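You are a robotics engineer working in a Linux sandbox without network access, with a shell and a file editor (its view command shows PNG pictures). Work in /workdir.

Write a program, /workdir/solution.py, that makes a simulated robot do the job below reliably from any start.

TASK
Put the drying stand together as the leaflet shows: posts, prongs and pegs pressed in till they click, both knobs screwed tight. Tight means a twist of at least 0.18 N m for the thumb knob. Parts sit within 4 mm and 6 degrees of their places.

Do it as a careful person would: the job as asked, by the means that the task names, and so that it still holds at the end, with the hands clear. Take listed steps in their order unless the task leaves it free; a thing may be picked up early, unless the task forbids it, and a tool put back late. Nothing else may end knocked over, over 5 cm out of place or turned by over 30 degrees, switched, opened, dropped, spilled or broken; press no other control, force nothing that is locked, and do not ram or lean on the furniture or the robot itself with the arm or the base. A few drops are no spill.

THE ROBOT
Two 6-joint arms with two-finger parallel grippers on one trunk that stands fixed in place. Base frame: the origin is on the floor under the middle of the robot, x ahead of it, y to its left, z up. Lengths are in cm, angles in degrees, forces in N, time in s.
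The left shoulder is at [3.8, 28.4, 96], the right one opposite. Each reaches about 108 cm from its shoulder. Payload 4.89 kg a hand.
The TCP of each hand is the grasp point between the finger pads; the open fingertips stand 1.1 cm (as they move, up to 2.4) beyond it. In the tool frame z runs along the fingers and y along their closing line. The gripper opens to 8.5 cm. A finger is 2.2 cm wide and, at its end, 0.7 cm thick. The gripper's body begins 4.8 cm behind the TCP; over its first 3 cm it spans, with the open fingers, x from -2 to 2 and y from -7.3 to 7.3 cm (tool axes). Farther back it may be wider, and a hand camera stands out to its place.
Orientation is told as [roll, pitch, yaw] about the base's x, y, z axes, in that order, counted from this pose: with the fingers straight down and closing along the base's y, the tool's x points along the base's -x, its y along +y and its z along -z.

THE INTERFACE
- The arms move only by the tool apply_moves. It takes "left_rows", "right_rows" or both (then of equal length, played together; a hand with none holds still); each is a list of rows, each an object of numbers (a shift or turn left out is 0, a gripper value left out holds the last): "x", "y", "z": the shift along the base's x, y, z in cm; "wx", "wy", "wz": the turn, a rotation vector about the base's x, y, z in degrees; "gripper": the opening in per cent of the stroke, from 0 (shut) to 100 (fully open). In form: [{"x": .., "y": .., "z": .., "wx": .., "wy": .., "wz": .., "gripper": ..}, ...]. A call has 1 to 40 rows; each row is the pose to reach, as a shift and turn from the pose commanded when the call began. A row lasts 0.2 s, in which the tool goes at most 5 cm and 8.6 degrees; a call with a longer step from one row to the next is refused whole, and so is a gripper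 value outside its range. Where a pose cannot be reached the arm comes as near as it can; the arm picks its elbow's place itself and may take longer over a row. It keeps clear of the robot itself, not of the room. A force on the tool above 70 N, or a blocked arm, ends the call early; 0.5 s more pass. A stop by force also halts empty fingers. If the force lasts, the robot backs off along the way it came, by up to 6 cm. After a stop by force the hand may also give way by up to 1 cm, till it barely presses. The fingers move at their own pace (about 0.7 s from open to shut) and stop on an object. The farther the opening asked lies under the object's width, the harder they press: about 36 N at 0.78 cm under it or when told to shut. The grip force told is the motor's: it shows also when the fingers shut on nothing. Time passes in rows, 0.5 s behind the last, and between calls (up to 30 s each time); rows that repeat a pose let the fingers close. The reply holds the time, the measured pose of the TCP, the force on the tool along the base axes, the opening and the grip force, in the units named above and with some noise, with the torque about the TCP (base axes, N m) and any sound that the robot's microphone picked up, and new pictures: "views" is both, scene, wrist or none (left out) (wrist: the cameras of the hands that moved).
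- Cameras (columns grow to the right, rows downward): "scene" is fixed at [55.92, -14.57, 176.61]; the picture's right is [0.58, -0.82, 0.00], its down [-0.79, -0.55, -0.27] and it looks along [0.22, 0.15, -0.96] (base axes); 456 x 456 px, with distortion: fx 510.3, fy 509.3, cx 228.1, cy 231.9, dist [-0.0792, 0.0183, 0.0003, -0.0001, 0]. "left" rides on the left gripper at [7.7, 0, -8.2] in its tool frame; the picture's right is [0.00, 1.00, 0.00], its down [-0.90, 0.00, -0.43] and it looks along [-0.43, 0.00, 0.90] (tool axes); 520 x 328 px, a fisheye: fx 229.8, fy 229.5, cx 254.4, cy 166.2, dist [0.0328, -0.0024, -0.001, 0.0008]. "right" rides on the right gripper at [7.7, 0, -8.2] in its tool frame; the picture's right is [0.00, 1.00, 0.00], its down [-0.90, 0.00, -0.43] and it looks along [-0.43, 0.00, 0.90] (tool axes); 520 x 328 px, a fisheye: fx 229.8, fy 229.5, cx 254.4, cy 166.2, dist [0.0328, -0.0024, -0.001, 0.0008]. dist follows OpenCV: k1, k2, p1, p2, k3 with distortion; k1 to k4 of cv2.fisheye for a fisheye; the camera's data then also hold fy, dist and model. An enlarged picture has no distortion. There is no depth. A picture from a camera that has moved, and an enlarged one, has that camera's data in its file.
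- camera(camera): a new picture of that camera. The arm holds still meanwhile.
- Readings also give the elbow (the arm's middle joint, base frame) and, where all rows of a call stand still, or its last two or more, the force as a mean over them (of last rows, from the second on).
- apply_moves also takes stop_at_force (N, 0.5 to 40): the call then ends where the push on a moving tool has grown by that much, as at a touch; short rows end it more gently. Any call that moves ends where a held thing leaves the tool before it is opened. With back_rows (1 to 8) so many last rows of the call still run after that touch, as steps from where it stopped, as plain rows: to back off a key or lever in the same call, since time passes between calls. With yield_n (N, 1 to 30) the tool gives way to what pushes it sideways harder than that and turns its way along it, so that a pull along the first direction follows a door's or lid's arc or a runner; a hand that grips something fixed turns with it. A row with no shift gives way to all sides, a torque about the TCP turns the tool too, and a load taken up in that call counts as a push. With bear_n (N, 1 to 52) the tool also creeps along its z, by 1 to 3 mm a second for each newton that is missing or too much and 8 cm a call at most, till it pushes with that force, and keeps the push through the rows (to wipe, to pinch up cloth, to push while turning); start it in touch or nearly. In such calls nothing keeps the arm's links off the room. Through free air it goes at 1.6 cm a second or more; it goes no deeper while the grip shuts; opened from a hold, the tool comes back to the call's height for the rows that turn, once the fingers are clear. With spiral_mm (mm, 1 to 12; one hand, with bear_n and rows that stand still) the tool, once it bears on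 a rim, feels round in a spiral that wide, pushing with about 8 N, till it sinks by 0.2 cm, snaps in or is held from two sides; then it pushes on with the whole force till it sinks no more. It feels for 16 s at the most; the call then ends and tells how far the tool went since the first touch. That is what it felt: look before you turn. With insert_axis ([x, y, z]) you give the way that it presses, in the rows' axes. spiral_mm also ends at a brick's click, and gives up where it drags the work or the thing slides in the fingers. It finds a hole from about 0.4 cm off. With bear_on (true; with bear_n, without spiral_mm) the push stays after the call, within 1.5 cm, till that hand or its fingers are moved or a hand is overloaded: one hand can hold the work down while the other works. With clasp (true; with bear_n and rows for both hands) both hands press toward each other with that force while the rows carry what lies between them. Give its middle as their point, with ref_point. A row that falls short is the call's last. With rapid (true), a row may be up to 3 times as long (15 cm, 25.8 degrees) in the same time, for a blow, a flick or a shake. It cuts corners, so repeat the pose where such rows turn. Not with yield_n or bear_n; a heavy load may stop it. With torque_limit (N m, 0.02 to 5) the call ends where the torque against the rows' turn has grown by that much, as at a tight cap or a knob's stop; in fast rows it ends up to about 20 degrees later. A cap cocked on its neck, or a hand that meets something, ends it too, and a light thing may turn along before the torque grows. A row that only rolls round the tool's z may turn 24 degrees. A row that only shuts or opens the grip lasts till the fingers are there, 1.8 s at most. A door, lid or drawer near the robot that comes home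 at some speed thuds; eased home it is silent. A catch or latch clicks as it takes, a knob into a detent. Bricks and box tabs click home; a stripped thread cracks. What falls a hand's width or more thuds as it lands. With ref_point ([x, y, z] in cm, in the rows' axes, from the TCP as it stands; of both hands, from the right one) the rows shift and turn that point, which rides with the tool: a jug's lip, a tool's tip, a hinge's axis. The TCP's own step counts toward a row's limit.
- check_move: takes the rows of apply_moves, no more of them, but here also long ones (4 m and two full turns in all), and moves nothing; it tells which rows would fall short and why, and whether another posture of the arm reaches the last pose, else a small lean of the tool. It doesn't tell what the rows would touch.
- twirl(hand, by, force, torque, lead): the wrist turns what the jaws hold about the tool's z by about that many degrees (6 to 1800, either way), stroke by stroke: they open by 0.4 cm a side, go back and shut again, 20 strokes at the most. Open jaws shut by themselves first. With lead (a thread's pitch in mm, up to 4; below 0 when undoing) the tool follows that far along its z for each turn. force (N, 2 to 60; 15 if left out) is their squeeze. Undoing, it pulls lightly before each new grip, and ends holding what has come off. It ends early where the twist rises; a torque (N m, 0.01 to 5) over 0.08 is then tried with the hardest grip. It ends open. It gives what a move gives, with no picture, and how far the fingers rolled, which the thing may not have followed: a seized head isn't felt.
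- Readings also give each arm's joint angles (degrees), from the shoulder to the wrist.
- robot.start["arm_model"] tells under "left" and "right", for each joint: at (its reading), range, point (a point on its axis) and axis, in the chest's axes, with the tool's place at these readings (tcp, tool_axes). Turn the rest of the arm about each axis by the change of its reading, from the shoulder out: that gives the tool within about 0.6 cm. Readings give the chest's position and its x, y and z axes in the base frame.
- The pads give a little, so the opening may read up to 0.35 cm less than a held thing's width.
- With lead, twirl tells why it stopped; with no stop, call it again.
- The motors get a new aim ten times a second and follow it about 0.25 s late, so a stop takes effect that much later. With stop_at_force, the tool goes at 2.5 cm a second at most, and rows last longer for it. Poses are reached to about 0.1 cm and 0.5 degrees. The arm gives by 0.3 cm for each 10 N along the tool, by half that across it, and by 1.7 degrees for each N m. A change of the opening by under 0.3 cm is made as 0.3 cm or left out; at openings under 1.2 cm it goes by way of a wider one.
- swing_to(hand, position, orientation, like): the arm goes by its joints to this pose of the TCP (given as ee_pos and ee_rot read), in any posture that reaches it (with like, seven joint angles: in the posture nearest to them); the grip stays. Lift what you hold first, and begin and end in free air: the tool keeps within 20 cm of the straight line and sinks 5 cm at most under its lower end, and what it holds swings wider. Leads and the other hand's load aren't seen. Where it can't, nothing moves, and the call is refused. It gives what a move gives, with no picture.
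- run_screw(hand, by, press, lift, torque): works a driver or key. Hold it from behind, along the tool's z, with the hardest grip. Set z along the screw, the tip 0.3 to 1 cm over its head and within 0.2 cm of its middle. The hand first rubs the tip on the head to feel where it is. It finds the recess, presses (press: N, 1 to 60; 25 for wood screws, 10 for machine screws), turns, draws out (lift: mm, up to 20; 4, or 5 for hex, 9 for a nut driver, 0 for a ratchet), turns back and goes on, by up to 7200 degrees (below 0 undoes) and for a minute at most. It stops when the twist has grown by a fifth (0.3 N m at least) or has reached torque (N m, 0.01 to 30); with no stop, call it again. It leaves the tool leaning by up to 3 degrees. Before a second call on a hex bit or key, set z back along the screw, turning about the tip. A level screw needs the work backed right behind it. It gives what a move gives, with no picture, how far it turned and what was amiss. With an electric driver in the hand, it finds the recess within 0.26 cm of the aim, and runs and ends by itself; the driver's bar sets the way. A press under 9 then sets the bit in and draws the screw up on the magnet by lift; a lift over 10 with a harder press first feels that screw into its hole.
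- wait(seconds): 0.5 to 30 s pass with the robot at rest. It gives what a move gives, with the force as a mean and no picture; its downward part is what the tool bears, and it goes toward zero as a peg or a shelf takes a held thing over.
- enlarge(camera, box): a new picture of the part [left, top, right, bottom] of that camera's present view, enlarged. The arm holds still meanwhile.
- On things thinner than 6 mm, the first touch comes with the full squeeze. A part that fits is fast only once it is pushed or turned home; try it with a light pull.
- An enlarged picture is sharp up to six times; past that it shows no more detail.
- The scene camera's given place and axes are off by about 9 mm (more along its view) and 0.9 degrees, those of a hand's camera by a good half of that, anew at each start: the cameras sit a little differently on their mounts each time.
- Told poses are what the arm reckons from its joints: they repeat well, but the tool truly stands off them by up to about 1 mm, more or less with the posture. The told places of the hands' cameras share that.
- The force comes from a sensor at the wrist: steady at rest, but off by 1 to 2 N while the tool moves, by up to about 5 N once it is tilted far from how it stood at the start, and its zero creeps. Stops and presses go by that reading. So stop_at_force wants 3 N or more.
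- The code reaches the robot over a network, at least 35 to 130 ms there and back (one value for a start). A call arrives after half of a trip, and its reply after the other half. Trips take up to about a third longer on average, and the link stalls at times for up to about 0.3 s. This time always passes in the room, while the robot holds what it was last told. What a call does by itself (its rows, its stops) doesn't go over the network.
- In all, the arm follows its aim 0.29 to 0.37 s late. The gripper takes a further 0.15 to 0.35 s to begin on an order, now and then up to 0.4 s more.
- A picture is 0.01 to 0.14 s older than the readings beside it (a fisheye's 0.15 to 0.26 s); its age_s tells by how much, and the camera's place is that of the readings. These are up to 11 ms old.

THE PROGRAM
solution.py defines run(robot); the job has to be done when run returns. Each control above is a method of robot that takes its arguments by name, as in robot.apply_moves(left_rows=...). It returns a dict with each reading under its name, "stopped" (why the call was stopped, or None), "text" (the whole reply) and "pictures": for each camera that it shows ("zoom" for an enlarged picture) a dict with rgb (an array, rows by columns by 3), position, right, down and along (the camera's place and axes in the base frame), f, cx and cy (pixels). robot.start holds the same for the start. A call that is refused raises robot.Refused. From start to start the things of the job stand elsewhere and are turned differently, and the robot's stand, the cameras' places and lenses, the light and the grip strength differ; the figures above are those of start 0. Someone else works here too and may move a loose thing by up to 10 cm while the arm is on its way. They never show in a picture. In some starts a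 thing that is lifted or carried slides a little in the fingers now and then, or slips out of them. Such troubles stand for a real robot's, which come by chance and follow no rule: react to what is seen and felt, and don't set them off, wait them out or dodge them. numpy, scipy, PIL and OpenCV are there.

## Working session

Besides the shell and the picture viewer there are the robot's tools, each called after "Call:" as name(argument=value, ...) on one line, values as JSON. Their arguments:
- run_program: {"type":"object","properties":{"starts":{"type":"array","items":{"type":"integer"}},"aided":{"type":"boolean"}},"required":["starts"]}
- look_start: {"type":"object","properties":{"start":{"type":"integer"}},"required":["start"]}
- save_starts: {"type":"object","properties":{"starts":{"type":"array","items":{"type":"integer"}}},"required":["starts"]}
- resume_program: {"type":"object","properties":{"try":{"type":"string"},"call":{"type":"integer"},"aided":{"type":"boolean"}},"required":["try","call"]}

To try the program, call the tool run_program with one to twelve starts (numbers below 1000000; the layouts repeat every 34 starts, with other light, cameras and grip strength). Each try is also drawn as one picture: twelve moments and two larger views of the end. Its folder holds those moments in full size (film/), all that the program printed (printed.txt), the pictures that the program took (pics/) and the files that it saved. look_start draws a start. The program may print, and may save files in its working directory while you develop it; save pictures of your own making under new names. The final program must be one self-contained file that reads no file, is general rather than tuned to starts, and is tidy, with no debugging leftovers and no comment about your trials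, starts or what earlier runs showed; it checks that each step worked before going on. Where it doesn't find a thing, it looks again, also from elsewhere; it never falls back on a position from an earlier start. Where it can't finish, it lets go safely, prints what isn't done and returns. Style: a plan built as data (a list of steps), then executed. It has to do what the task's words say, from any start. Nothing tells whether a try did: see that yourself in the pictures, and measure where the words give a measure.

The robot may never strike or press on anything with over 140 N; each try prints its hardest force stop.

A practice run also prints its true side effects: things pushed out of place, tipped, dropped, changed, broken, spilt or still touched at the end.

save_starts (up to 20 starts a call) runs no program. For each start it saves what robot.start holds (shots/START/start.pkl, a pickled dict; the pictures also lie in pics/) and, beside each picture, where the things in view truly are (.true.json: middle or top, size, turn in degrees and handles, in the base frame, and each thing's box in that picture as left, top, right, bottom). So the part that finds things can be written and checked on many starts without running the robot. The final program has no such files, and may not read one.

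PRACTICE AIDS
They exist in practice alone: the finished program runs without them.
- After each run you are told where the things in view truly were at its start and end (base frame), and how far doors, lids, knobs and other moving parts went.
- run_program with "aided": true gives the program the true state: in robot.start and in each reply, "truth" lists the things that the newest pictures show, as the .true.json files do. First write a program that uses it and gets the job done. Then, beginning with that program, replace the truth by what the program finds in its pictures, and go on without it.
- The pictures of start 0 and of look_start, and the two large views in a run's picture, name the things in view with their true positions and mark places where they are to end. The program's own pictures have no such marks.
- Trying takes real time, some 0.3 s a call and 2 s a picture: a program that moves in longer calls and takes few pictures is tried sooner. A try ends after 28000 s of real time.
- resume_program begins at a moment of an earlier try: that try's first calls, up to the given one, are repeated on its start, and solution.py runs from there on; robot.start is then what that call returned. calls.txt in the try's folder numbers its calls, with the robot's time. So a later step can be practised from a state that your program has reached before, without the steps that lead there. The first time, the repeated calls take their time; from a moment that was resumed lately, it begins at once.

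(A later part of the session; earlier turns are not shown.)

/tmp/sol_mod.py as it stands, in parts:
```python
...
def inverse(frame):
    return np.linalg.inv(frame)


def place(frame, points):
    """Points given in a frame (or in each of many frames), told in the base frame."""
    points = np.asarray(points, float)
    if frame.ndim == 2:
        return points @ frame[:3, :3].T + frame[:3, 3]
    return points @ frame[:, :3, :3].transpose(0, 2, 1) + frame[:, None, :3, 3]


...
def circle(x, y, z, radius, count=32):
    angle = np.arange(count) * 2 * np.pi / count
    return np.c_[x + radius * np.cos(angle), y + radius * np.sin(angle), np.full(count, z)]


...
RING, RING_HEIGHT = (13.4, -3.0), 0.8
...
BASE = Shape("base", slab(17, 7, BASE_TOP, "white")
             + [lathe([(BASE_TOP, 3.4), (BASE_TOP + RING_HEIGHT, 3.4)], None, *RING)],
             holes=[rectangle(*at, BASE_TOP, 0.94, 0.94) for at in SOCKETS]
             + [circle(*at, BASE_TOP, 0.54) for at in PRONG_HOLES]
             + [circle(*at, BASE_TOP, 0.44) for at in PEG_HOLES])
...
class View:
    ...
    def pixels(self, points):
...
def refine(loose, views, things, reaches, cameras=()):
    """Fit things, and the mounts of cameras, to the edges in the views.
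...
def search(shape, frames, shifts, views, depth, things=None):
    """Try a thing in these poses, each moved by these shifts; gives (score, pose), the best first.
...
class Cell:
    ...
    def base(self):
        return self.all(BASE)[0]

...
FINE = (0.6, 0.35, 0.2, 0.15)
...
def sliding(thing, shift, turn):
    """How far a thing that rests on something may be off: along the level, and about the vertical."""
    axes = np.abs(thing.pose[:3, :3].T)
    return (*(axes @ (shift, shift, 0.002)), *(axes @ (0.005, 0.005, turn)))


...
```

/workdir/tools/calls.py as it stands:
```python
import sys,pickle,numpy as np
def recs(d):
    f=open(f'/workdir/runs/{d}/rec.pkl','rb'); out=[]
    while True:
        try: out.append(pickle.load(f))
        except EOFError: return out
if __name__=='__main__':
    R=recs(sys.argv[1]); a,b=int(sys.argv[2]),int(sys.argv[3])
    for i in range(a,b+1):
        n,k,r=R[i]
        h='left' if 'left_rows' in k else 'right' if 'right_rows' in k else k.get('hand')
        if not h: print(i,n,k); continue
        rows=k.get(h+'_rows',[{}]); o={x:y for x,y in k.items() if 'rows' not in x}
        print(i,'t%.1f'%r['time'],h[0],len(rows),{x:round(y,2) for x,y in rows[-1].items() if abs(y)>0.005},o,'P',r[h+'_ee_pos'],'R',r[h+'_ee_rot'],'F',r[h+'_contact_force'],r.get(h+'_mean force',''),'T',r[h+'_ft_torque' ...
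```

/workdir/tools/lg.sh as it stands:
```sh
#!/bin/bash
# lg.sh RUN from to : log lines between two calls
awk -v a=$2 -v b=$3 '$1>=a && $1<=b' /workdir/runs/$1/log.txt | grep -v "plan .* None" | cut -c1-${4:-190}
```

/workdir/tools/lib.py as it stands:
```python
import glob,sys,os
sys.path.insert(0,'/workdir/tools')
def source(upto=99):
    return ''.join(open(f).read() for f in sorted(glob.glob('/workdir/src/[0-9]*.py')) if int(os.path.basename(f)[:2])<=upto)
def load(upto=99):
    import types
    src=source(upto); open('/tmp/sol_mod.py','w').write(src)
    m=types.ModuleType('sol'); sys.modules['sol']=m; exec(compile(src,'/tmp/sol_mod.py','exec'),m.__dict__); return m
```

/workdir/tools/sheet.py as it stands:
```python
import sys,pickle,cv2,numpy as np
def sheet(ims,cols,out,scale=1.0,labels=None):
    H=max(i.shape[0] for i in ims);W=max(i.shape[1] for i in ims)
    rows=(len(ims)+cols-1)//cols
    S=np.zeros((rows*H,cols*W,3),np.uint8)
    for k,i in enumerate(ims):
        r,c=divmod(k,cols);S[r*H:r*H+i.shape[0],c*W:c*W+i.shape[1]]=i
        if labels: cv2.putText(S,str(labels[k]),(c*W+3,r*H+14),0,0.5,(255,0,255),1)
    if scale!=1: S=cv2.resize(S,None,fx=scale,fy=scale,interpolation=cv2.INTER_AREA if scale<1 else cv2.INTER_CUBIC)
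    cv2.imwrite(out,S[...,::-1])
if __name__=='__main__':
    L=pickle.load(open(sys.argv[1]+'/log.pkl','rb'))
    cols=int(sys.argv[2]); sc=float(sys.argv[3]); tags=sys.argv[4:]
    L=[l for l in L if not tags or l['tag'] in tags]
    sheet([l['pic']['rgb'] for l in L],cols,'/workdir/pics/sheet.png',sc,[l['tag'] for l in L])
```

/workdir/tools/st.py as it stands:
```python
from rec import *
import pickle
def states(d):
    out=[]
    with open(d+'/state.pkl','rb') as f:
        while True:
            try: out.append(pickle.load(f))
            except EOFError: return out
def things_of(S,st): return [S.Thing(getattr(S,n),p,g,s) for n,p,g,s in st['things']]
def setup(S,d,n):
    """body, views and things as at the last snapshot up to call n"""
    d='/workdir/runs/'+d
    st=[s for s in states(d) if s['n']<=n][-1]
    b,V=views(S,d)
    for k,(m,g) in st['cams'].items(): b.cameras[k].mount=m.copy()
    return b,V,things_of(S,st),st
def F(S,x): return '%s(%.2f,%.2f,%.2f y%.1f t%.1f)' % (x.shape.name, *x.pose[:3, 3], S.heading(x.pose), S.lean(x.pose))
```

```bash
cd /workdir; python tools/calls.py 021_start13 103 119 | cut -c1-200; echo; python tools/calls.py 021_start4 101 114 | cut -c1-200; echo; python tools/calls.py 021_start4 126 132 | cut -c1-200
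```

```text
103 t216.6 l 4 {'x': -0.03, 'y': 0.04, 'z': -0.51} {'stop_at_force': 8.0} P [81.72, 40.64, 93.46] R [-0.1, -19.4, -4.0] F [-0.5, 1.5, -0.5]  T [-0.2, -0.03, -0.04] g 1.81  
104 t221.7 l 30 {'z': -3.41} {'stop_at_force': 4.0} P [81.73, 40.62, 91.04] R [-0.1, -19.5, -3.9] F [-0.1, 1.0, 0.2]  T [-0.13, -0.11, 0.04] g 1.81  stopped in row 23 (left hand): the force on the too
105 t223.1 l 3 {'x': 0.03, 'z': -0.37} {} P [81.73, 40.62, 90.99] R [-0.1, -19.5, -3.9] F [-1.1, 1.4, 4.9] [-0.84, 1.51, 4.55] T [-0.21, -0.04, 0.05] g 1.81  
106 t224.4 l 3 {'x': 0.03, 'z': -0.37} {} P [81.72, 40.62, 90.93] R [-0.1, -19.5, -3.9] F [-1.9, 1.4, 10.2] [-2.0, 1.46, 9.89] T [-0.23, 0.09, 0.05] g 1.81  
107 t225.8 l 3 {'x': 0.02, 'z': -0.19} {} P [81.74, 40.64, 90.89] R [-0.2, -19.5, -3.9] F [-4.1, 1.4, 13.2] [-3.45, 1.16, 12.71] T [-0.32, 0.13, 0.03] g 1.81  
108 t227.1 l 3 {'x': 0.02, 'z': -0.19} {} P [81.72, 40.64, 90.88] R [-0.2, -19.6, -3.9] F [-3.3, 1.4, 16.1] [-3.43, 1.3, 16.2] T [-0.3, 0.14, 0.04] g 1.81  
109 t228.4 l 3 {'x': 0.02, 'z': -0.19} {} P [81.78, 40.67, 90.83] R [-0.3, -19.7, -3.9] F [-6.0, 0.8, 19.8] [-5.68, 0.89, 19.77] T [-0.29, 0.1, 0.05] g 1.81  
110 t229.8 l 3 {'x': 0.02, 'z': -0.19} {} P [81.79, 40.69, 90.81] R [-0.3, -19.8, -3.9] F [-6.6, 1.0, 21.5] [-6.52, 0.86, 21.46] T [-0.37, 0.13, 0.02] g 1.81  
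111 t231.1 l 3 {'x': 0.02, 'z': -0.19} {} P [81.82, 40.65, 90.8] R [-0.1, -19.9, -4.1] F [-6.7, 1.1, 24.7] [-6.59, 1.54, 24.76] T [-0.35, -0.1, 0.12] g 1.81  
112 t232.4 l 3 {'x': 0.02, 'z': -0.19} {} P [81.8, 40.64, 90.68] R [-0.1, -20.0, -4.2] F [-6.5, 1.0, 27.1] [-6.59, 1.01, 26.89] T [-0.35, -0.03, 0.07] g 1.81  
113 t233.8 l 3 {'x': 0.02, 'z': -0.19} {} P [81.85, 40.66, 90.45] R [-0.2, -19.9, -4.2] F [-7.2, 0.6, 26.3] [-6.96, 0.51, 26.6] T [-0.37, -0.03, 0.06] g 1.81  
114 t235.1 l 3 {'x': 0.02, 'z': -0.19} {} P [81.81, 40.65, 90.36] R [-0.1, -19.9, -4.2] F [-6.1, 0.5, 26.4] [-6.11, 1.1, 26.71] T [-0.31, -0.05, 0.09] g 1.81  
115 t236.5 l 3 {'x': 0.02, 'z': -0.19} {} P [81.89, 40.66, 90.12] R [-0.2, -19.8, -4.2] F [-6.4, 0.4, 26.7] [-6.58, 0.5, 26.81] T [-0.36, 0.07, 0.07] g 1.81  
116 t237.8 l 3 {'x': 0.02, 'z': -0.19} {} P [81.9, 40.67, 89.93] R [-0.2, -19.9, -4.2] F [-5.8, 0.9, 26.6] [-6.37, 0.45, 26.81] T [-0.34, 0.04, 0.07] g 1.81  
117 t239.1 l 3 {'x': 0.02, 'z': -0.19} {} P [81.94, 40.66, 89.8] R [-0.2, -19.9, -4.3] F [-6.9, 0.2, 26.6] [-6.4, 0.4, 26.95] T [-0.33, 0.03, 0.06] g 1.81  
118 t240.5 l 3 {'x': 0.02, 'z': -0.19} {} P [81.93, 40.64, 89.61] R [-0.1, -19.9, -4.3] F [-6.1, 1.0, 26.6] [-5.87, 0.84, 26.97] T [-0.37, -0.03, 0.05] g 1.81  
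119 t241.8 l 3 {'x': -0.06, 'y': 0.07, 'z': 1.55} {} P [81.9, 40.69, 89.6] R [-0.3, -19.5, -4.2] F [-0.5, -0.4, -0.2] [-0.87, -0.1, 1.49] T [-0.37, -0.27, 0.07] g 1.81  

101 t205.2 l 4 {'x': -0.03, 'y': 0.06, 'z': -0.48} {'stop_at_force': 8.0} P [75.17, 26.99, 93.47] R [0.1, -18.9, 13.4] F [0.5, -0.5, -1.2]  T [0.05, 0.08, 0.02] g 1.8  
102 t209.8 l 30 {'z': -3.43} {'stop_at_force': 4.0} P [75.16, 27.03, 91.29] R [0.1, -18.9, 13.4] F [-0.2, -0.7, -1.5]  T [0.04, -0.06, 0.07] g 1.8  stopped in row 20 (left hand): the force on the tool
103 t211.0 l 3 {'x': 0.03, 'y': 0.01, 'z': -0.37} {} P [75.16, 27.02, 91.28] R [0.1, -18.9, 13.4] F [-0.9, -0.8, 4.5] [-0.87, -0.62, 4.48] T [0.07, 0.07, 0.07] g 1.8  
104 t212.3 l 3 {'x': 0.03, 'y': 0.01, 'z': -0.37} {} P [75.2, 27.03, 91.26] R [0.0, -19.0, 13.4] F [-3.1, -1.4, 11.6] [-2.89, -1.37, 11.58] T [0.02, 0.09, 0.06] g 1.8  
105 t213.6 l 3 {'x': 0.02, 'z': -0.19} {} P [75.19, 27.0, 91.24] R [0.1, -19.2, 13.4] F [-2.9, -0.7, 13.4] [-2.97, -0.65, 13.43] T [0.08, 0.1, 0.07] g 1.8  
106 t214.8 l 3 {'x': 0.02, 'z': -0.19} {} P [75.26, 26.98, 91.19] R [0.1, -19.3, 13.4] F [-5.0, -1.3, 16.5] [-4.86, -1.35, 16.76] T [0.08, 0.03, 0.04] g 1.8  
107 t216.1 l 3 {'x': 0.02, 'z': -0.19} {} P [75.32, 26.98, 90.86] R [0.1, -19.3, 13.4] F [-3.3, -1.3, 14.9] [-3.34, -1.38, 15.33] T [0.06, 0.13, 0.05] g 1.8  
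108 t217.4 l 3 {'x': 0.02, 'z': -0.19} {} P [75.31, 26.95, 90.84] R [0.2, -19.4, 13.4] F [-3.2, -0.7, 16.6] [-3.3, -0.44, 16.71] T [0.14, 0.15, 0.05] g 1.8  
109 t218.7 l 3 {'x': 0.02, 'z': -0.19} {} P [75.33, 27.0, 90.53] R [0.0, -19.4, 13.4] F [-0.7, -1.2, 13.6] [-1.8, -1.12, 14.58] T [0.08, 0.11, 0.06] g 1.8  
110 t219.9 l 3 {'x': 0.02, 'z': -0.19} {} P [75.35, 26.97, 90.5] R [0.1, -19.5, 13.4] F [-2.4, -0.4, 17.5] [-2.35, -0.38, 17.49] T [0.1, 0.13, 0.03] g 1.8  
111 t221.2 l 3 {'x': 0.02, 'z': -0.19} {} P [75.36, 27.02, 90.18] R [0.0, -19.4, 13.4] F [-0.6, -1.2, 13.7] [-1.04, -1.73, 14.33] T [0.09, 0.11, 0.06] g 1.8  
112 t222.5 l 3 {'x': 0.02, 'z': -0.19} {} P [75.39, 26.98, 90.14] R [0.1, -19.4, 13.4] F [-2.3, -0.8, 16.9] [-2.35, -0.6, 16.93] T [0.17, 0.15, 0.05] g 1.8  
113 t223.7 l 3 {'x': 0.02, 'z': -0.19} {} P [75.35, 27.01, 89.17] R [0.0, -19.0, 13.4] F [-2.6, -1.7, 5.9] [-1.5, -1.4, 8.25] T [0.03, 0.1, 0.06] g 1.8  
114 t225.0 l 3 {'x': -0.02, 'y': -0.02, 'z': 0.31} {} P [75.34, 27.0, 89.17] R [0.1, -19.0, 13.4] F [-0.4, -0.9, -0.6] [-0.48, -0.83, -0.05] T [0.03, -0.03, 0.05] g 1.8  

126 t242.2 l 4 {'x': -0.08, 'z': -0.52} {'stop_at_force': 8.0} P [74.9, 27.07, 91.47] R [-0.5, -21.2, 13.6] F [0.7, -0.5, -1.1]  T [0.06, 0.1, 0.04] g 1.8  
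127 t247.2 l 29 {'z': -3.38} {'stop_at_force': 4.0} P [74.94, 27.03, 89.18] R [-0.5, -21.3, 13.6] F [0.4, -0.4, 0.3]  T [0.04, 0.03, 0.02] g 1.8  stopped in row 22 (left hand): the force on the tool c
128 t248.5 l 3 {'x': 0.03, 'y': 0.01, 'z': -0.37} {} P [74.94, 27.03, 89.16] R [-0.5, -21.3, 13.6] F [-0.1, -0.2, 7.0] [-0.26, -0.15, 6.64] T [0.03, 0.13, 0.03] g 1.8  
129 t249.7 l 3 {'x': 0.02, 'z': -0.19} {} P [74.97, 27.04, 89.15] R [-0.5, -21.4, 13.6] F [0.0, -0.4, 8.8] [-0.38, -0.75, 8.69] T [0.05, 0.14, 0.04] g 1.8  
130 t251.0 l 3 {'x': 0.02, 'z': -0.19} {} P [75.02, 27.03, 89.13] R [-0.5, -21.6, 13.6] F [0.2, -0.3, 12.1] [0.07, -0.26, 12.01] T [0.09, 0.09, 0.05] g 1.8  
131 t252.3 l 3 {'x': 0.02, 'z': -0.19} {} P [75.04, 26.98, 89.0] R [-0.5, -21.7, 13.6] F [-1.6, -1.9, 14.4] [-1.55, -1.45, 14.45] T [0.21, 0.16, 0.09] g 1.8 snap 
132 t253.5 l 3 {'x': 0.07, 'y': -0.09, 'z': 0.75} {} P [75.04, 26.98, 89.01] R [-0.4, -21.5, 13.6] F [1.0, -0.8, -0.7] [1.1, -0.84, 0.24] T [0.17, 0.01, 0.07] g 1.8  
```

```bash
cd /workdir; for s in 1 2 3 4 5 6 7 9 10 12 13 15; do echo "--- $s: $(grep -E "  grip " runs/021_start$s/log.txt | awk '{printf "%s/%s ", $4,$5}')"; done; python - <<'E'
import re,glob
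for s in [1,2,3,4,5,6,7,9,10,12,13,15]:
    L=open(f'/workdir/runs/021_start{s}/log.txt').read().split('\n')
    step=None;out=[]
    for i,l in enumerate(L):
        if ' == ' in l: step=l.split('== ')[1]
        if '!! snap' in l and 'more' in L[i-1]:
            m=re.search(r'F \[(.*)\]',L[i-1]); a=[float(x) for x in m.group(1).split()]
            out.append('%s %.0f(%.1f)'%(step[:2]+step[-1],a[2],(a[0]**2+a[1]**2)**.5))
    print(s,' '.join(out))
E
```

```text
--- 1: 26.70/1.79 27.00/1.79 27.10/2.20 26.80/2.20 26.90/1.29 26.90/1.29 26.90/1.29 27.00/1.29 
--- 2: 35.90/1.81 35.80/1.81 35.90/2.20 35.80/1.27 36.10/1.27 35.80/1.31 35.90/1.27 35.80/1.27 21.00/5.28 
--- 3: 26.10/1.80 25.50/1.80 26.20/2.20 25.60/1.28 25.90/1.28 25.80/1.28 25.60/1.28 17.70/5.40 
--- 4: 21.20/1.80 21.90/1.80 21.60/2.20 21.30/1.27 21.60/1.27 22.00/1.27 21.80/1.27 21.60/5.39 
--- 5: 44.80/1.80 45.00/1.80 45.00/2.20 
--- 6: 26.00/1.78 25.80/1.78 25.70/2.20 25.60/1.29 25.20/1.29 26.20/1.29 26.00/1.23 17.60/5.28 
--- 7: 33.10/1.79 33.40/1.79 
--- 9: 33.30/1.79 33.10/1.79 32.50/2.23 32.70/1.29 32.60/1.29 32.90/1.29 32.50/1.29 19.10/5.29 
--- 10: 41.90/1.80 42.50/1.80 42.80/2.23 42.80/2.20 42.80/2.20 43.20/1.24 43.50/1.27 42.60/1.27 42.80/1.27 24.70/5.36 
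--- 12: 40.70/1.79 40.60/1.79 40.70/2.21 40.20/1.28 41.20/1.28 41.00/1.28 40.80/1.28 24.80/5.28 
--- 13: 36.00/1.81 35.70/1.81 36.30/1.20 35.70/2.20 35.40/1.27 35.60/1.27 35.60/1.27 35.20/1.27 20.70/5.36 
--- 15: 42.40/1.80 42.80/1.80 43.70/2.19 
1 po1 14(1.7) kn2 14(1.2) pr1 14(1.2) pr2 12(1.8) pe1 12(3.7)
2 po1 15(2.6) po2 15(1.5) pr1 14(1.8) pr2 15(2.3) pe1 13(3.5) pe2 13(3.2)
3 po1 12(1.1) po2 13(0.8) pr1 16(1.4) pr2 16(1.8) pe1 14(2.0) pe2 14(2.3)
4 po1 15(1.4) po2 14(0.9) pr1 13(2.2) pr2 16(1.7) pe1 13(0.9) pe2 13(0.4)
5 po1 15(2.0) po2 15(1.2)
6 po1 15(0.5) po2 14(1.1) pr1 13(1.6) pr2 14(1.5) pe1 14(1.5) pe2 13(5.0)
7 po1 14(1.0)
9 po1 12(1.4) po2 13(1.8) pr1 14(1.8) pr2 15(1.9) pe1 14(2.1) pe2 14(1.7)
10 po1 16(2.1) po2 13(2.2) pr1 15(3.2) pr2 14(0.4) pe1 13(4.1) pe2 13(1.8)
12 po1 16(2.3) po2 16(1.7) pr1 14(1.6) pr2 13(2.3) pe1 12(1.5) pe2 13(1.4)
13 po1 12(1.5) pr1 12(1.0) pr2 14(1.3) pe1 14(2.9) pe2 14(3.7)
15 po1 14(2.0) po2 14(1.2)
```

```bash
cd /workdir; tools/lg.sh 021_start13 553 617 150; echo; tools/lg.sh 021_start1 640 745 150
```

```text
553 t1207   sits prong(73.54,36.21,75.80 y-92.8 t1.1) 0.95 T[73.6, 36.2, 83.4] z75.9 y-143 t0 base(76.04,29.10,73.99 y-92.9 t0.0) T[76.3, 29.1, 76.1] 
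553 t1207 == peg 1
553 t1207  plan peg [right 0.35 tilt 31.00 [-0.30 0.00 7.99]] 0.1s
553 t1207  plan peg [right 0.52 tilt 22.00 [-0.22 0.00 8.03]] 0.0s
560 t1221   reach right peg(87.62,-18.96,75.10 y-10.5 t0.0) T[87.7, -19.0, 79.8] z75.1 y180 t0 q [0.91 0.86] sweep 0.00
561 t1223   grip 35.60 1.27
563 t1226   load a [0.85 0.87 0.85] dfoot [0.07 -0.05 0.03] rot [-0.01 -0.21 -0.00] peg(87.55,-18.85,78.31 y-10.7 t0.3) T[87.7, -18.9, 83.1] z78.3 y18
566 t1232   load a [0.87 0.87 0.86] dfoot [-0.14 -0.02 0.04] rot [-0.07 0.15 0.01] peg(73.17,29.65,79.74 y36.8 t0.4) T[73.2, 29.6, 84.6] z79.8 y-133 t
567 t1234   lined q [0.82 0.96] base(76.09,29.05,73.99 y-92.9 t0.0) sweep 0.00 turn [-0.34 0.17 0.22]
570 t1240   down 4.00 -> 1.02 lat [0.06 0.06] F [0.80 0.61 0.25]
571 t1243   down 8.00 -> 0.80 lat [0.08 0.09] F [1.00 0.41 6.25]
574 t1248   down 4.00 -> 2.01 lat [-0.01 0.01] F [-1.90 -0.09 0.85]
577 t1253   down 4.00 -> 2.04 lat [0.06 -0.03] F [0.10 0.61 1.35]
580 t1257   down 4.00 -> 1.75 lat [-0.06 -0.09] F [-0.30 0.21 0.55]
583 t1262   down 4.00 -> 2.07 lat [-0.03 0.03] F [0.90 0.81 1.55]
586 t1266   down 4.00 -> 2.06 lat [0.04 0.00] F [0.20 0.61 1.75]
589 t1271   down 4.00 -> 2.05 lat [-0.02 -0.02] F [0.30 0.41 1.05]
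592 t1276   down 4.00 -> 1.54 lat [0.02 0.00] F [0.20 0.51 1.15]
593 t1280 TROUBLE the peg does not go in
593 t1280 == peg 1
597 t1282   load a [0.85 0.86 0.87] dfoot [0.23 0.01 0.06] rot [-0.08 -0.92 -0.00] peg(72.87,29.27,79.80 y36.8 t1.2) T[73.1, 29.3, 84.7] z79.8 y-133 t
600 t1287   lined q [0.84 0.97] base(76.10,29.04,73.99 y-92.9 t0.0) sweep 0.00 turn [0.05 0.07 0.11]
603 t1293   down 4.00 -> 1.28 lat [0.01 0.03] F [0.89 0.55 0.44]
604 t1295   down 8.00 -> 1.28 lat [0.00 0.02] F [0.79 0.75 1.24]
607 t1301   down 4.00 -> 1.00 lat [0.05 0.02] F [1.09 0.25 0.44]
608 t1304   down 8.00 -> 0.66 lat [0.05 0.01] F [1.09 0.45 4.24]
609 t1305    more 7 z 84.42 F [0.08 -0.28 7.73]
610 t1306    more 3.50 z 84.37 F [-0.10 -0.53 9.26]
611 t1308    more 3.50 z 84.33 F [-0.48 -0.86 11.56]
612 t1309    more 3.50 z 84.29 F [-1.99 -2.14 14.03]
613 t1310 !! snap None
613 t1310    more 3.50 z 83.92 F [-2.40 -2.35 11.35]
617 t1317   sits peg(73.19,29.42,75.92 y-92.8 t0.2) 0.91 T[73.4, 29.5, 80.7] z75.9 y-133 t1 base(76.10,29.04,73.99 y-92.9 t0.0) T[76.3, 29.1, 76.1] z7
617 t1317 == peg 2
617 t1317  plan peg [right 0.04 tilt 22.00 [-0.22 0.00 8.03]] 0.0s

641 t1565   sits peg(78.19,21.65,75.93 y-89.3 t0.3) 0.96 T[78.2, 21.7, 80.7] z75.9 y-172 t1 base(81.19,21.46,74.00 y-89.3 t0.0) T[81.1, 21.5, 76.1] z7
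641 t1565 == peg 2
641 t1565  plan peg [right 0.04 tilt 22.00 [-0.22 0.00 8.03]] 0.0s
647 t1576   reach right peg(87.62,-24.13,75.10 y-0.4 t0.0) T[87.7, -24.1, 79.8] z75.1 y180 t0 q [0.89 0.89] sweep 0.00
648 t1578   grip 27.00 1.29
650 t1581   load a [0.70 0.90 0.78] dfoot [0.04 -0.01 0.30] rot [-0.02 -0.13 -0.00] peg(87.72,-24.06,78.17 y-0.6 t0.2) T[87.7, -24.0, 83.1] z78.3 y-18
653 t1586   load a [0.80 0.80 0.80] dfoot [-0.12 -0.04 -0.05] rot [-0.13 0.29 -0.01] peg(78.48,15.02,80.01 y30.4 t0.9) T[78.3, 15.0, 84.9] z80.1 y-149
656 t1590   lined q [0.85 0.98] base(81.17,21.46,74.00 y-89.3 t0.0) sweep 0.00 turn [0.32 -0.09 0.30]
659 t1597   down 4.00 -> 0.86 lat [0.11 0.01] F [0.10 0.79 0.20]
660 t1600   down 8.00 -> 0.76 lat [0.08 0.01] F [1.80 1.29 4.50]
663 t1604   down 4.00 -> 2.05 lat [0.03 0.03] F [-0.90 0.39 0.10]
666 t1609   down 4.00 -> 2.04 lat [0.04 0.00] F [-0.20 0.29 -0.40]
669 t1614   down 4.00 -> 2.04 lat [0.02 0.05] F [-0.80 -0.31 1.10]
672 t1618   down 4.00 -> 2.05 lat [-0.06 -0.01] F [-0.70 -0.11 1.00]
675 t1623   down 4.00 -> 2.04 lat [0.02 -0.01] F [0.10 0.79 0.70]
678 t1628   down 4.00 -> 2.03 lat [-0.03 0.02] F [-0.80 0.59 0.50]
681 t1633   down 4.00 -> 1.63 lat [-0.09 -0.06] F [-0.30 0.29 0.40]
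682 t1636 TROUBLE the peg does not go in
682 t1636 == peg 2
686 t1639   load a [0.78 0.76 0.77] dfoot [0.14 -0.06 -0.02] rot [-0.15 -0.46 -0.01] peg(78.12,14.78,79.83 y30.4 t0.5) T[78.1, 14.8, 84.6] z79.9 y-148
687 t1641   lined q [0.84 0.97] base(81.16,21.48,74.00 y-89.3 t0.0) sweep 0.00 turn [0.32 -0.38 0.29]
690 t1647   down 4.00 -> 1.00 lat [0.07 0.04] F [0.52 -0.32 0.30]
691 t1650   down 8.00 -> 0.80 lat [0.03 0.04] F [-0.48 -0.32 5.60]
694 t1654   down 4.00 -> 2.03 lat [0.05 -0.03] F [-0.38 0.38 1.10]
697 t1659   down 4.00 -> 2.02 lat [-0.04 0.06] F [0.82 -0.02 1.20]
700 t1664   down 4.00 -> 2.02 lat [-0.02 -0.01] F [0.22 -0.82 2.10]
703 t1669   down 4.00 -> 2.02 lat [-0.04 -0.04] F [-0.08 -0.72 2.00]
706 t1674   down 4.00 -> 2.03 lat [0.08 0.04] F [-0.28 -0.82 2.30]
709 t1678   down 4.00 -> 2.05 lat [-0.02 0.00] F [-0.08 -0.02 2.50]
712 t1683   down 4.00 -> 1.64 lat [-0.11 -0.04] F [-1.28 -0.72 0.90]
713 t1686 TROUBLE the peg does not go in
713 t1686 == peg 2
717 t1689   load a [0.78 0.78 0.77] dfoot [0.05 0.03 -0.01] rot [-0.01 -0.34 -0.00] peg(78.23,14.71,79.82 y30.7 t0.4) T[78.2, 14.8, 84.6] z79.9 y-148 
718 t1691   lined q [0.86 0.97] base(81.18,21.48,74.00 y-89.3 t0.0) sweep 0.00 turn [0.08 -0.35 -0.08]
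721 t1698   down 4.00 -> 0.90 lat [0.13 0.03] F [0.32 -0.44 1.43]
722 t1700   down 8.00 -> 0.77 lat [0.11 0.05] F [2.82 0.16 4.93]
725 t1705   down 4.00 -> 2.05 lat [-0.03 0.03] F [-0.28 -0.44 2.13]
728 t1710   down 4.00 -> 2.06 lat [0.09 0.05] F [0.62 0.96 1.83]
731 t1714   down 4.00 -> 2.03 lat [-0.02 -0.01] F [0.62 -0.54 1.63]
734 t1719   down 4.00 -> 2.06 lat [0.01 0.06] F [1.32 0.26 2.03]
737 t1724   down 4.00 -> 2.06 lat [-0.05 0.05] F [0.62 -0.34 1.13]
740 t1728   down 4.00 -> 2.06 lat [0.01 -0.06] F [0.62 -0.24 2.03]
743 t1734   down 4.00 -> 1.61 lat [-0.11 -0.08] F [-0.18 -0.34 1.53]
744 t1737 TROUBLE the peg does not go in
```

```bash
cd /workdir; python - <<'E'
import re,glob,collections
D=collections.defaultdict(list)
for s in [1,2,3,4,5,6,7,9,10,12,13,15]:
    L=open(f'/workdir/runs/021_start{s}/log.txt').read().split('\n')
    for i,l in enumerate(L):
        if ' == ' in l: step=l.split('== ')[1].split()[0]
        if ' lined ' in l: D[step].append('\n  s%d:'%s if step in('rail','holder') else ' |')
        m=re.search(r'down (\S+) -> (\S+) lat',l)
        if m and D[step]: D[step].append(('' if m.group(1)=='4.00' else '>')+m.group(2))
        if 'TROUBLE' in l and D[step] and ('go in' in l or 'caught' in l): D[step].append('X')
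for k,v in D.items(): print(k,' '.join(v))
E
```

```text
post  | 0.25  | 2.07 >2.06 0.81  | 2.36 >0.41  | 0.34  | 0.22  | 0.16  | 0.24  | 1.96 >1.96 2.70 0.95  | 0.79  | 0.06  | 0.15  | 0.11  | 0.13  | 0.15  | 2.66 0.22  | 0.15  | 0.33  | 2.43 >2.43 0.27  | 0.15  | 0.10  | 2.52 >2.52 0.27  | 2.05 >2.05 0.69  | 0.48  | 2.55 0.27
rail 
  s1: 0.10 
  s2: 0.02 
  s3: 1.91 0.87 X 
  s3: 2.03 2.05 2.05 1.97 2.05 2.04 2.03 0.03 
  s4: 0.08 
  s5: 1.93 1.91 1.91 1.73 1.92 1.87 1.88 1.67 X -0.10 
  s6: 2.05 2.02 2.04 0.03 
  s9: 2.05 1.97 2.07 0.09 0.05 
  s10: 0.43 X -0.05 
  s10: 1.95 1.95 1.96 1.96 1.94 1.96 1.95 -0.03 
  s12: -0.04 0.15 
  s13: 0.05 
  s15: 1.90 0.77 X 
  s15: 1.99 1.90 1.98 -0.02
knob  | 0.64 0.81 0.12  | 0.75 0.76  | 0.57 0.78  | 0.68 0.71  | 0.63 0.80  | 0.62 0.82  | 0.64 0.77 0.02  | 0.67 0.80  | 0.60 0.78  | 0.66 0.77  | 0.61 0.81  | 0.82 0.80 0.74  | 0.57 0.79 -0.09  | 0.51 0.85  | 0.51 0.77  | 0.65 0.79  | 0.81 0.74  | 1.04 0.77 0.78 0.82 0.81 0.80  | 0.70 0.72
prong  | 0.03  | 0.00  | -0.17  | -0.05  | -0.17  | -0.19  | 0.05  | -0.14  | -0.22  | -0.10  | 0.03  | -0.02  | 1.22 >1.22 0.11  | -0.29  | 1.43 1.49 1.48 1.50 1.48 1.50 1.50 1.48 X  | 0.00  | 0.01  | -0.19  | -0.15
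peg  | 0.63  | 0.86 >0.76 2.05 2.04 2.04 2.05 2.04 2.03 1.63 X  | 1.00 >0.80 2.03 2.02 2.02 2.02 2.03 2.05 1.64 X  | 0.90 >0.77 2.05 2.06 2.03 2.06 2.06 2.06 1.61 X -0.08  | 0.86 >0.51  | 0.95 >0.73  | 0.81 >0.45  | 1.10 >1.10 1.05 >0.61  | 0.89 >0.54  | 1.26 >1.26 1.01 >0.60  | 1.14 >1.14 0.99 >0.64  | 1.26 >1.26 1.15 >0.62  | 0.97 >0.57  | 0.95 >0.54  | 0.77 >0.72  | 0.64  | 0.94 >0.66  | 0.82 >0.76 2.03 2.08 1.77 2.07 2.07 2.06 1.61 X  | 0.84 >0.76 2.06 2.08 2.03 2.06 2.06 2.06 2.00 X  | 0.83 >0.74  | 1.02 >0.80 2.01 2.04 1.75 2.07 2.06 2.05 1.54 X  | 1.28 >1.28 1.00 >0.66  | 0.89 >0.81 1.97 2.07 1.75 2.05 2.06 2.04 1.72 X  | 0.85 >0.81 1.98 2.04 1.71 2.05 2.05 2.05 1.54 X  | 1.32 >1.32 1.02 >0.64
holder 
  s2: 0.61 0.53 0.83 0.61 -0.02 
  s3: 0.65 0.63 0.63 0.64 0.59 0.62 0.62 0.62 X 
  s3: 0.57 0.57 0.58 0.58 0.53 0.57 0.25 
  s4: 0.69 0.70 0.50 0.71 0.70 0.67 0.30 
  s6: 0.25 
  s9: -0.18 
  s10: 0.54 0.53 0.24 
  s12: 0.48 0.46 0.47 0.50 0.45 0.47 0.10 
  s13: 0.59 0.60 0.56 0.56 0.51 0.61 0.53 0.56 X 
  s13: 0.52 0.56 0.53 0.57 0.54 0.57 0.30
```

```bash
cd /workdir; tools/lg.sh 021_start13 713 790 170 | grep -v plan; tools/lg.sh 021_start4 480 600 170 | grep -v plan | tail -16; cat tools/t15.py; python - <<'E'
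import json
for o in json.load(open('/workdir/shots/0/pics/000_scene.true.json')) if False else []: print(o)
E
ls shots/0 shots/0/pics
```

```text
713 t1477   sits peg(72.92,22.64,75.92 y-92.8 t0.6) 0.94 T[73.0, 22.7, 80.7] z75.9 y-142 t1 base(76.19,29.08,73.99 y-92.9 t0.0) T[76.3, 29.1, 76.1] z74.0 y-93 t0
713 t1477 == holder
720 t1495   reach left holder(81.07,-1.50,74.80 y-18.8 t0.0) T[81.3, -1.5, 79.2] z74.8 y180 t0 q [0.53 0.68] sweep 0.00
721 t1498   grip 20.70 5.36
723 t1500   load a [0.81 0.83 0.66] dfoot [-0.28 -0.07 0.12] rot [0.04 0.56 -0.00] holder(81.41,-1.39,77.78 y-19.0 t0.7) T[81.3, -1.4, 82.3] z77.9 y-180 t0 gap 5.36
726 t1505   load a [0.80 0.79 0.62] dfoot [-0.07 -0.04 0.08] rot [-0.06 -0.83 0.01] holder(72.69,15.94,79.83 y-13.2 t0.5) T[72.6, 15.9, 84.4] z80.0 y-174 t0 gap 5.36
727 t1507   lined q [0.57 0.83] base(76.11,29.17,73.99 y-92.9 t0.0) sweep 0.00 turn [-0.03 -0.47 0.34]
730 t1512   down 4.00 -> 0.59 lat [-0.00 0.00] F [0.38 0.44 1.22]
733 t1518   down 4.00 -> 0.60 lat [0.04 -0.02] F [0.48 0.34 1.32]
736 t1524   down 4.00 -> 0.56 lat [0.07 -0.07] F [0.58 0.24 1.32]
739 t1530   down 4.00 -> 0.56 lat [0.03 -0.02] F [0.28 0.04 1.42]
742 t1536   down 4.00 -> 0.51 lat [0.08 0.06] F [0.28 0.24 1.12]
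745 t1542   down 4.00 -> 0.61 lat [0.01 -0.06] F [-0.02 -0.06 1.62]
748 t1548   down 4.00 -> 0.53 lat [0.03 0.01] F [0.38 0.04 1.52]
751 t1554   down 4.00 -> 0.56 lat [0.02 0.01] F [-0.02 -0.26 1.42]
752 t1557 TROUBLE the holder does not go in
752 t1557 == holder
756 t1560   load a [0.75 0.39 0.75] dfoot [0.16 0.06 0.02] rot [-0.05 -1.21 0.04] holder(72.40,16.06,79.88 y-13.2 t1.0) T[72.3, 16.0, 84.5] z80.0 y-174 t2 gap 5.36
759 t1564   lined q [0.69 0.77] base(76.09,29.17,73.99 y-92.9 t0.0) sweep 0.00 turn [-0.06 0.04 0.33]
762 t1570   down 4.00 -> 0.52 lat [0.04 0.01] F [0.79 -0.06 1.76]
765 t1576   down 4.00 -> 0.56 lat [0.01 -0.02] F [0.69 0.04 1.76]
768 t1582   down 4.00 -> 0.53 lat [0.02 -0.02] F [0.99 -0.46 1.76]
771 t1588   down 4.00 -> 0.57 lat [-0.02 -0.01] F [0.59 -0.36 1.66]
774 t1594   down 4.00 -> 0.54 lat [0.07 -0.03] F [0.69 -0.46 0.86]
777 t1600   down 4.00 -> 0.57 lat [-0.02 -0.02] F [0.39 -0.26 1.36]
780 t1606   down 4.00 -> 0.30 lat [0.11 0.08] F [1.19 0.24 0.56]
781 t1606   load a [0.89 0.90 0.90] dfoot [0.09 0.00 -0.03] rot [0.11 -0.09 -0.01] holder(72.67,15.98,77.82 y-13.1 t0.3) T[72.6, 15.9, 82.4] z77.9 y-174 t1 gap 5.36
785 t1613   sits holder(72.54,16.02,77.16 y-92.9 t0.4) 0.75 T[72.6, 16.0, 81.8] z77.4 y-173 t0 base(76.09,29.17,73.99 y-92.9 t0.0) T[76.3, 29.1, 76.1] z74.0 y-93 t0
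496 t1078   sits peg(77.93,46.81,75.80 y103.9 t0.8) 0.90 T[77.8, 46.8, 80.6] z75.9 y-27 t0 base(76.62,39.59,74.00 y103.6 t0.0) T[76.5, 39.6, 76.1] z74.0 y103 t0
496 t1078 == holder
502 t1092   reach left holder(75.03,10.39,74.42 y-15.4 t0.6) T[74.9, 10.4, 79.2] z74.8 y-78 t0 q [0.66 0.56] sweep 0.00
503 t1094   grip 21.60 5.39
505 t1097   load a [0.65 0.72 0.72] dfoot [0.09 0.02 -0.25] rot [0.02 0.16 0.01] holder(75.01,10.25,77.83 y-15.5 t0.1) T[74.9, 10.3, 82.4] z78.0 y-78 t0 gap 5.39
508 t1104   load a [0.73 0.73 0.73] dfoot [0.04 -0.04 -0.01] rot [-0.13 0.30 -0.10] holder(76.45,53.29,79.91 y-96.3 t0.6) T[76.4, 53.3, 84.4] z80.0 y-159 t0 gap 5.39
511 t1108   lined q [0.68 0.74] base(76.46,39.83,74.00 y103.4 t0.0) sweep 0.00 turn [-0.21 0.23 -0.24]
514 t1114   down 4.00 -> 0.69 lat [0.02 0.01] F [0.25 -1.07 0.42]
517 t1119   down 4.00 -> 0.70 lat [0.03 -0.01] F [-0.15 -0.57 0.62]
520 t1125   down 4.00 -> 0.50 lat [-0.02 -0.09] F [0.45 -0.67 -0.38]
523 t1130   down 4.00 -> 0.71 lat [0.00 0.06] F [-0.15 -0.77 0.82]
526 t1136   down 4.00 -> 0.70 lat [0.06 -0.02] F [-0.45 -0.77 0.42]
529 t1141   down 4.00 -> 0.67 lat [0.00 -0.08] F [-0.25 -0.57 0.62]
532 t1147   down 4.00 -> 0.30 lat [0.02 -0.10] F [0.15 -1.67 1.12]
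533 t1147   load a [0.78 0.78 0.81] dfoot [0.13 0.10 -0.00] rot [0.26 -0.58 0.01] holder(76.19,53.36,77.81 y-96.3 t0.6) T[76.3, 53.2, 82.3] z77.9 y-159 t0 gap 5.39
537 t1154   sits holder(76.30,53.63,77.33 y103.5 t1.9) 0.79 T[76.3, 53.2, 81.8] z77.4 y-159 t0 base(76.46,39.83,74.00 y103.4 t0.0) T[76.5, 39.6, 76.1] z74.0 y103 t0
from st import *
S=load(); globals().update({k:v for k,v in vars(S).items() if not k.startswith('__')})
ims=[]
for a in sys.argv[1:]:
    run,n=a.split(':'); n=int(n)
    b,V,W,st=setup(S,run,n)
    h,i=next(iter(st['held'].items())); p=W[i]
    for v in V:
        if v.index==st['n']:
            p.pose=v.tools[h]@inverse(p.grip)
            ims.append(overlay(S,v,W,[p,[t for t in W if t.shape is BASE][0]]))
sheet(ims,3,'/workdir/pics/sheet.png',.8)
shots/0:
pics
start.pkl

shots/0/pics:
000_left.json
000_left.png
000_left.true.json
000_right.json
000_right.png
000_right.true.json
000_scene.json
000_scene.png
000_scene.true.json
```

```bash
cd /workdir/tools; python t15.py 021_start13:726 021_start4:508 021_start13:756; cat st.py; cat rec.py | head -60
```

```text
from rec import *
import pickle
def states(d):
    out=[]
    with open(d+'/state.pkl','rb') as f:
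        while True:
            try: out.append(pickle.load(f))
            except EOFError: return out
def things_of(S,st): return [S.Thing(getattr(S,n),p,g,s) for n,p,g,s in st['things']]
def setup(S,d,n):
    """body, views and things as at the last snapshot up to call n"""
    d='/workdir/runs/'+d
    st=[s for s in states(d) if s['n']<=n][-1]
    b,V=views(S,d)
    for k,(m,g) in st['cams'].items(): b.cameras[k].mount=m.copy()
    return b,V,things_of(S,st),st
def F(S,x): return '%s(%.2f,%.2f,%.2f y%.1f t%.1f)' % (x.shape.name, *x.pose[:3, 3], S.heading(x.pose), S.lean(x.pose))
from lib import *
import pickle,cv2,numpy as np
from sheet import sheet
def records(d):
    out=[]
    with open(d+'/rec.pkl','rb') as f:
        while True:
            try: n,k,r=pickle.load(f)
            except EOFError: return out
            for p in r['pictures'].values(): p['rgb']=cv2.imdecode(p['rgb'],1)
            out.append((n,k,r))
def views(S,d):
    """all pictures of a run as Views (index, cam, view, reply)"""
    R=records(d); rb=type('R',(),{'start':R[0][2]}); b=S.Body(rb); V=[]
    for i,(n,k,r) in enumerate(R[1:],1):
        if 'left_ee_pos' in r: b.readings=r
        for c,p in r['pictures'].items():
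            cam=k.get('camera',c); v=S.View(p,b.cameras[cam],b.screens()); v.rgb=p['rgb']; v.cam=cam; v.index=i; v.truth=r.get('truth'); v.tools={h:b.tool(h) for h in S.HANDS}; v.gaps={h:b.gap(h) for h in S.HANDS}; V.append(v)
    return b,V
def overlay(S,v,things,only=None,scale=1,col=(255,0,255),crop=None):
    im=cv2.resize(v.rgb,None,fx=scale,fy=scale,interpolation=cv2.INTER_CUBIC); U=[]
    for t in only or things:
        far=S.length(t.middle-v.eye)
        e=S.visible_outline(t,v,things,max(5*far/v.focal[0]/scale,t.shape.girth/200))
        if len(e):
            u=(v.pixels(S.place(t.pose,e.points))+.5)*scale-.5; U.append(u)
            for x,y in u: cv2.circle(im,(int(round(x)),int(round(y))),0,col,-1)
    if crop and U:
        c=np.vstack(U); c=((c.min(0)+c.max(0))/2).astype(int); x=max(0,min(c[0]-crop//2,im.shape[1]-crop)); y=max(0,min(c[1]-crop//2,im.shape[0]-crop)); im=im[y:y+crop,x:x+crop]
    return im
```

View /workdir/pics/sheet.png

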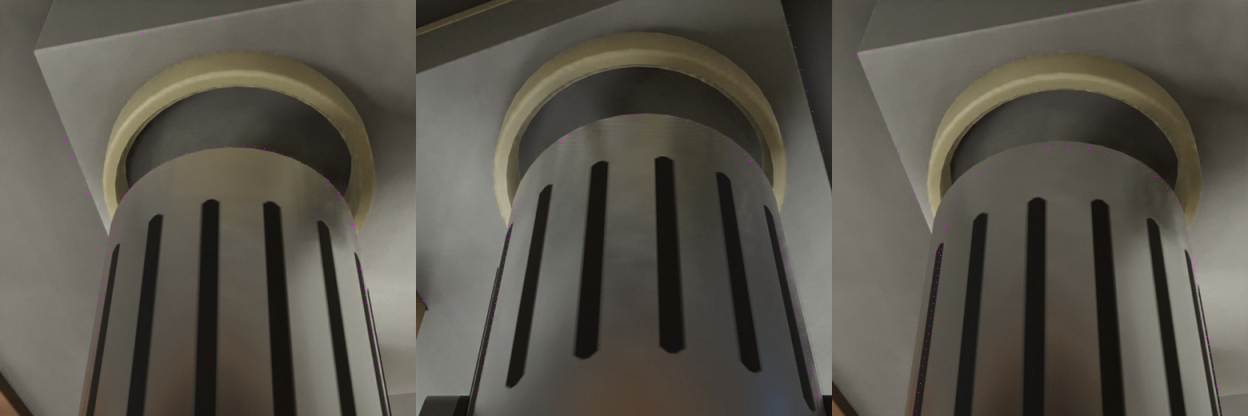

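```bash
cd /workdir/tools; cat > t18.py <<'E'
from st import *
S=load(); globals().update({k:v for k,v in vars(S).items() if not k.startswith('__')})
ims=[]
for run,n in (('021_start13',727),('021_start4',511)):
    b,V,W,st=setup(S,run,n)
    h,i=next(iter(st['held'].items())); p=W[i]; base=[t for t in W if t.shape is BASE][0]
    wide,close=[v for v in V if v.index<=st['n']][-2:]
    p.pose=wide.tools[h]@inverse(p.grip)
    print(refine({base:sliding(base,.2,.3)},[wide],W,FINE)[base],F(S,base))
    im=cv2.resize(np.clip(close.rgb*1.5,0,255).astype(np.uint8),None,fx=1.5,fy=1.5,interpolation=cv2.INTER_CUBIC)
    for r,z,c in ((3.4,3.5,(255,0,0)),(3.4,4.3,(255,0,255)),(2.8,4.3,(0,255,0)),(2.8,3.5,(0,0,255))):
        for u in (close.pixels(place(base.pose,circle(*RING,z,r,90)))+.5)*1.5-.5: cv2.circle(im,(int(round(u[0])),int(round(u[1]))),1,c,-1)
    for u in (close.pixels(place(p.pose,circle(0,0,0,2.7,90)))+.5)*1.5-.5: cv2.circle(im,(int(round(u[0])),int(round(u[1]))),1,(0,255,255),-1)
    ims.append(im[:560])
cv2.imwrite('/workdir/pics/sheet.png',np.hstack(ims)[...,::-1])
E
python t18.py
```

```text
0.8352881369029519 base(76.11,29.17,73.99 y-92.9 t0.0)
0.7389234873466589 base(76.46,39.83,74.00 y103.4 t0.0)
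```

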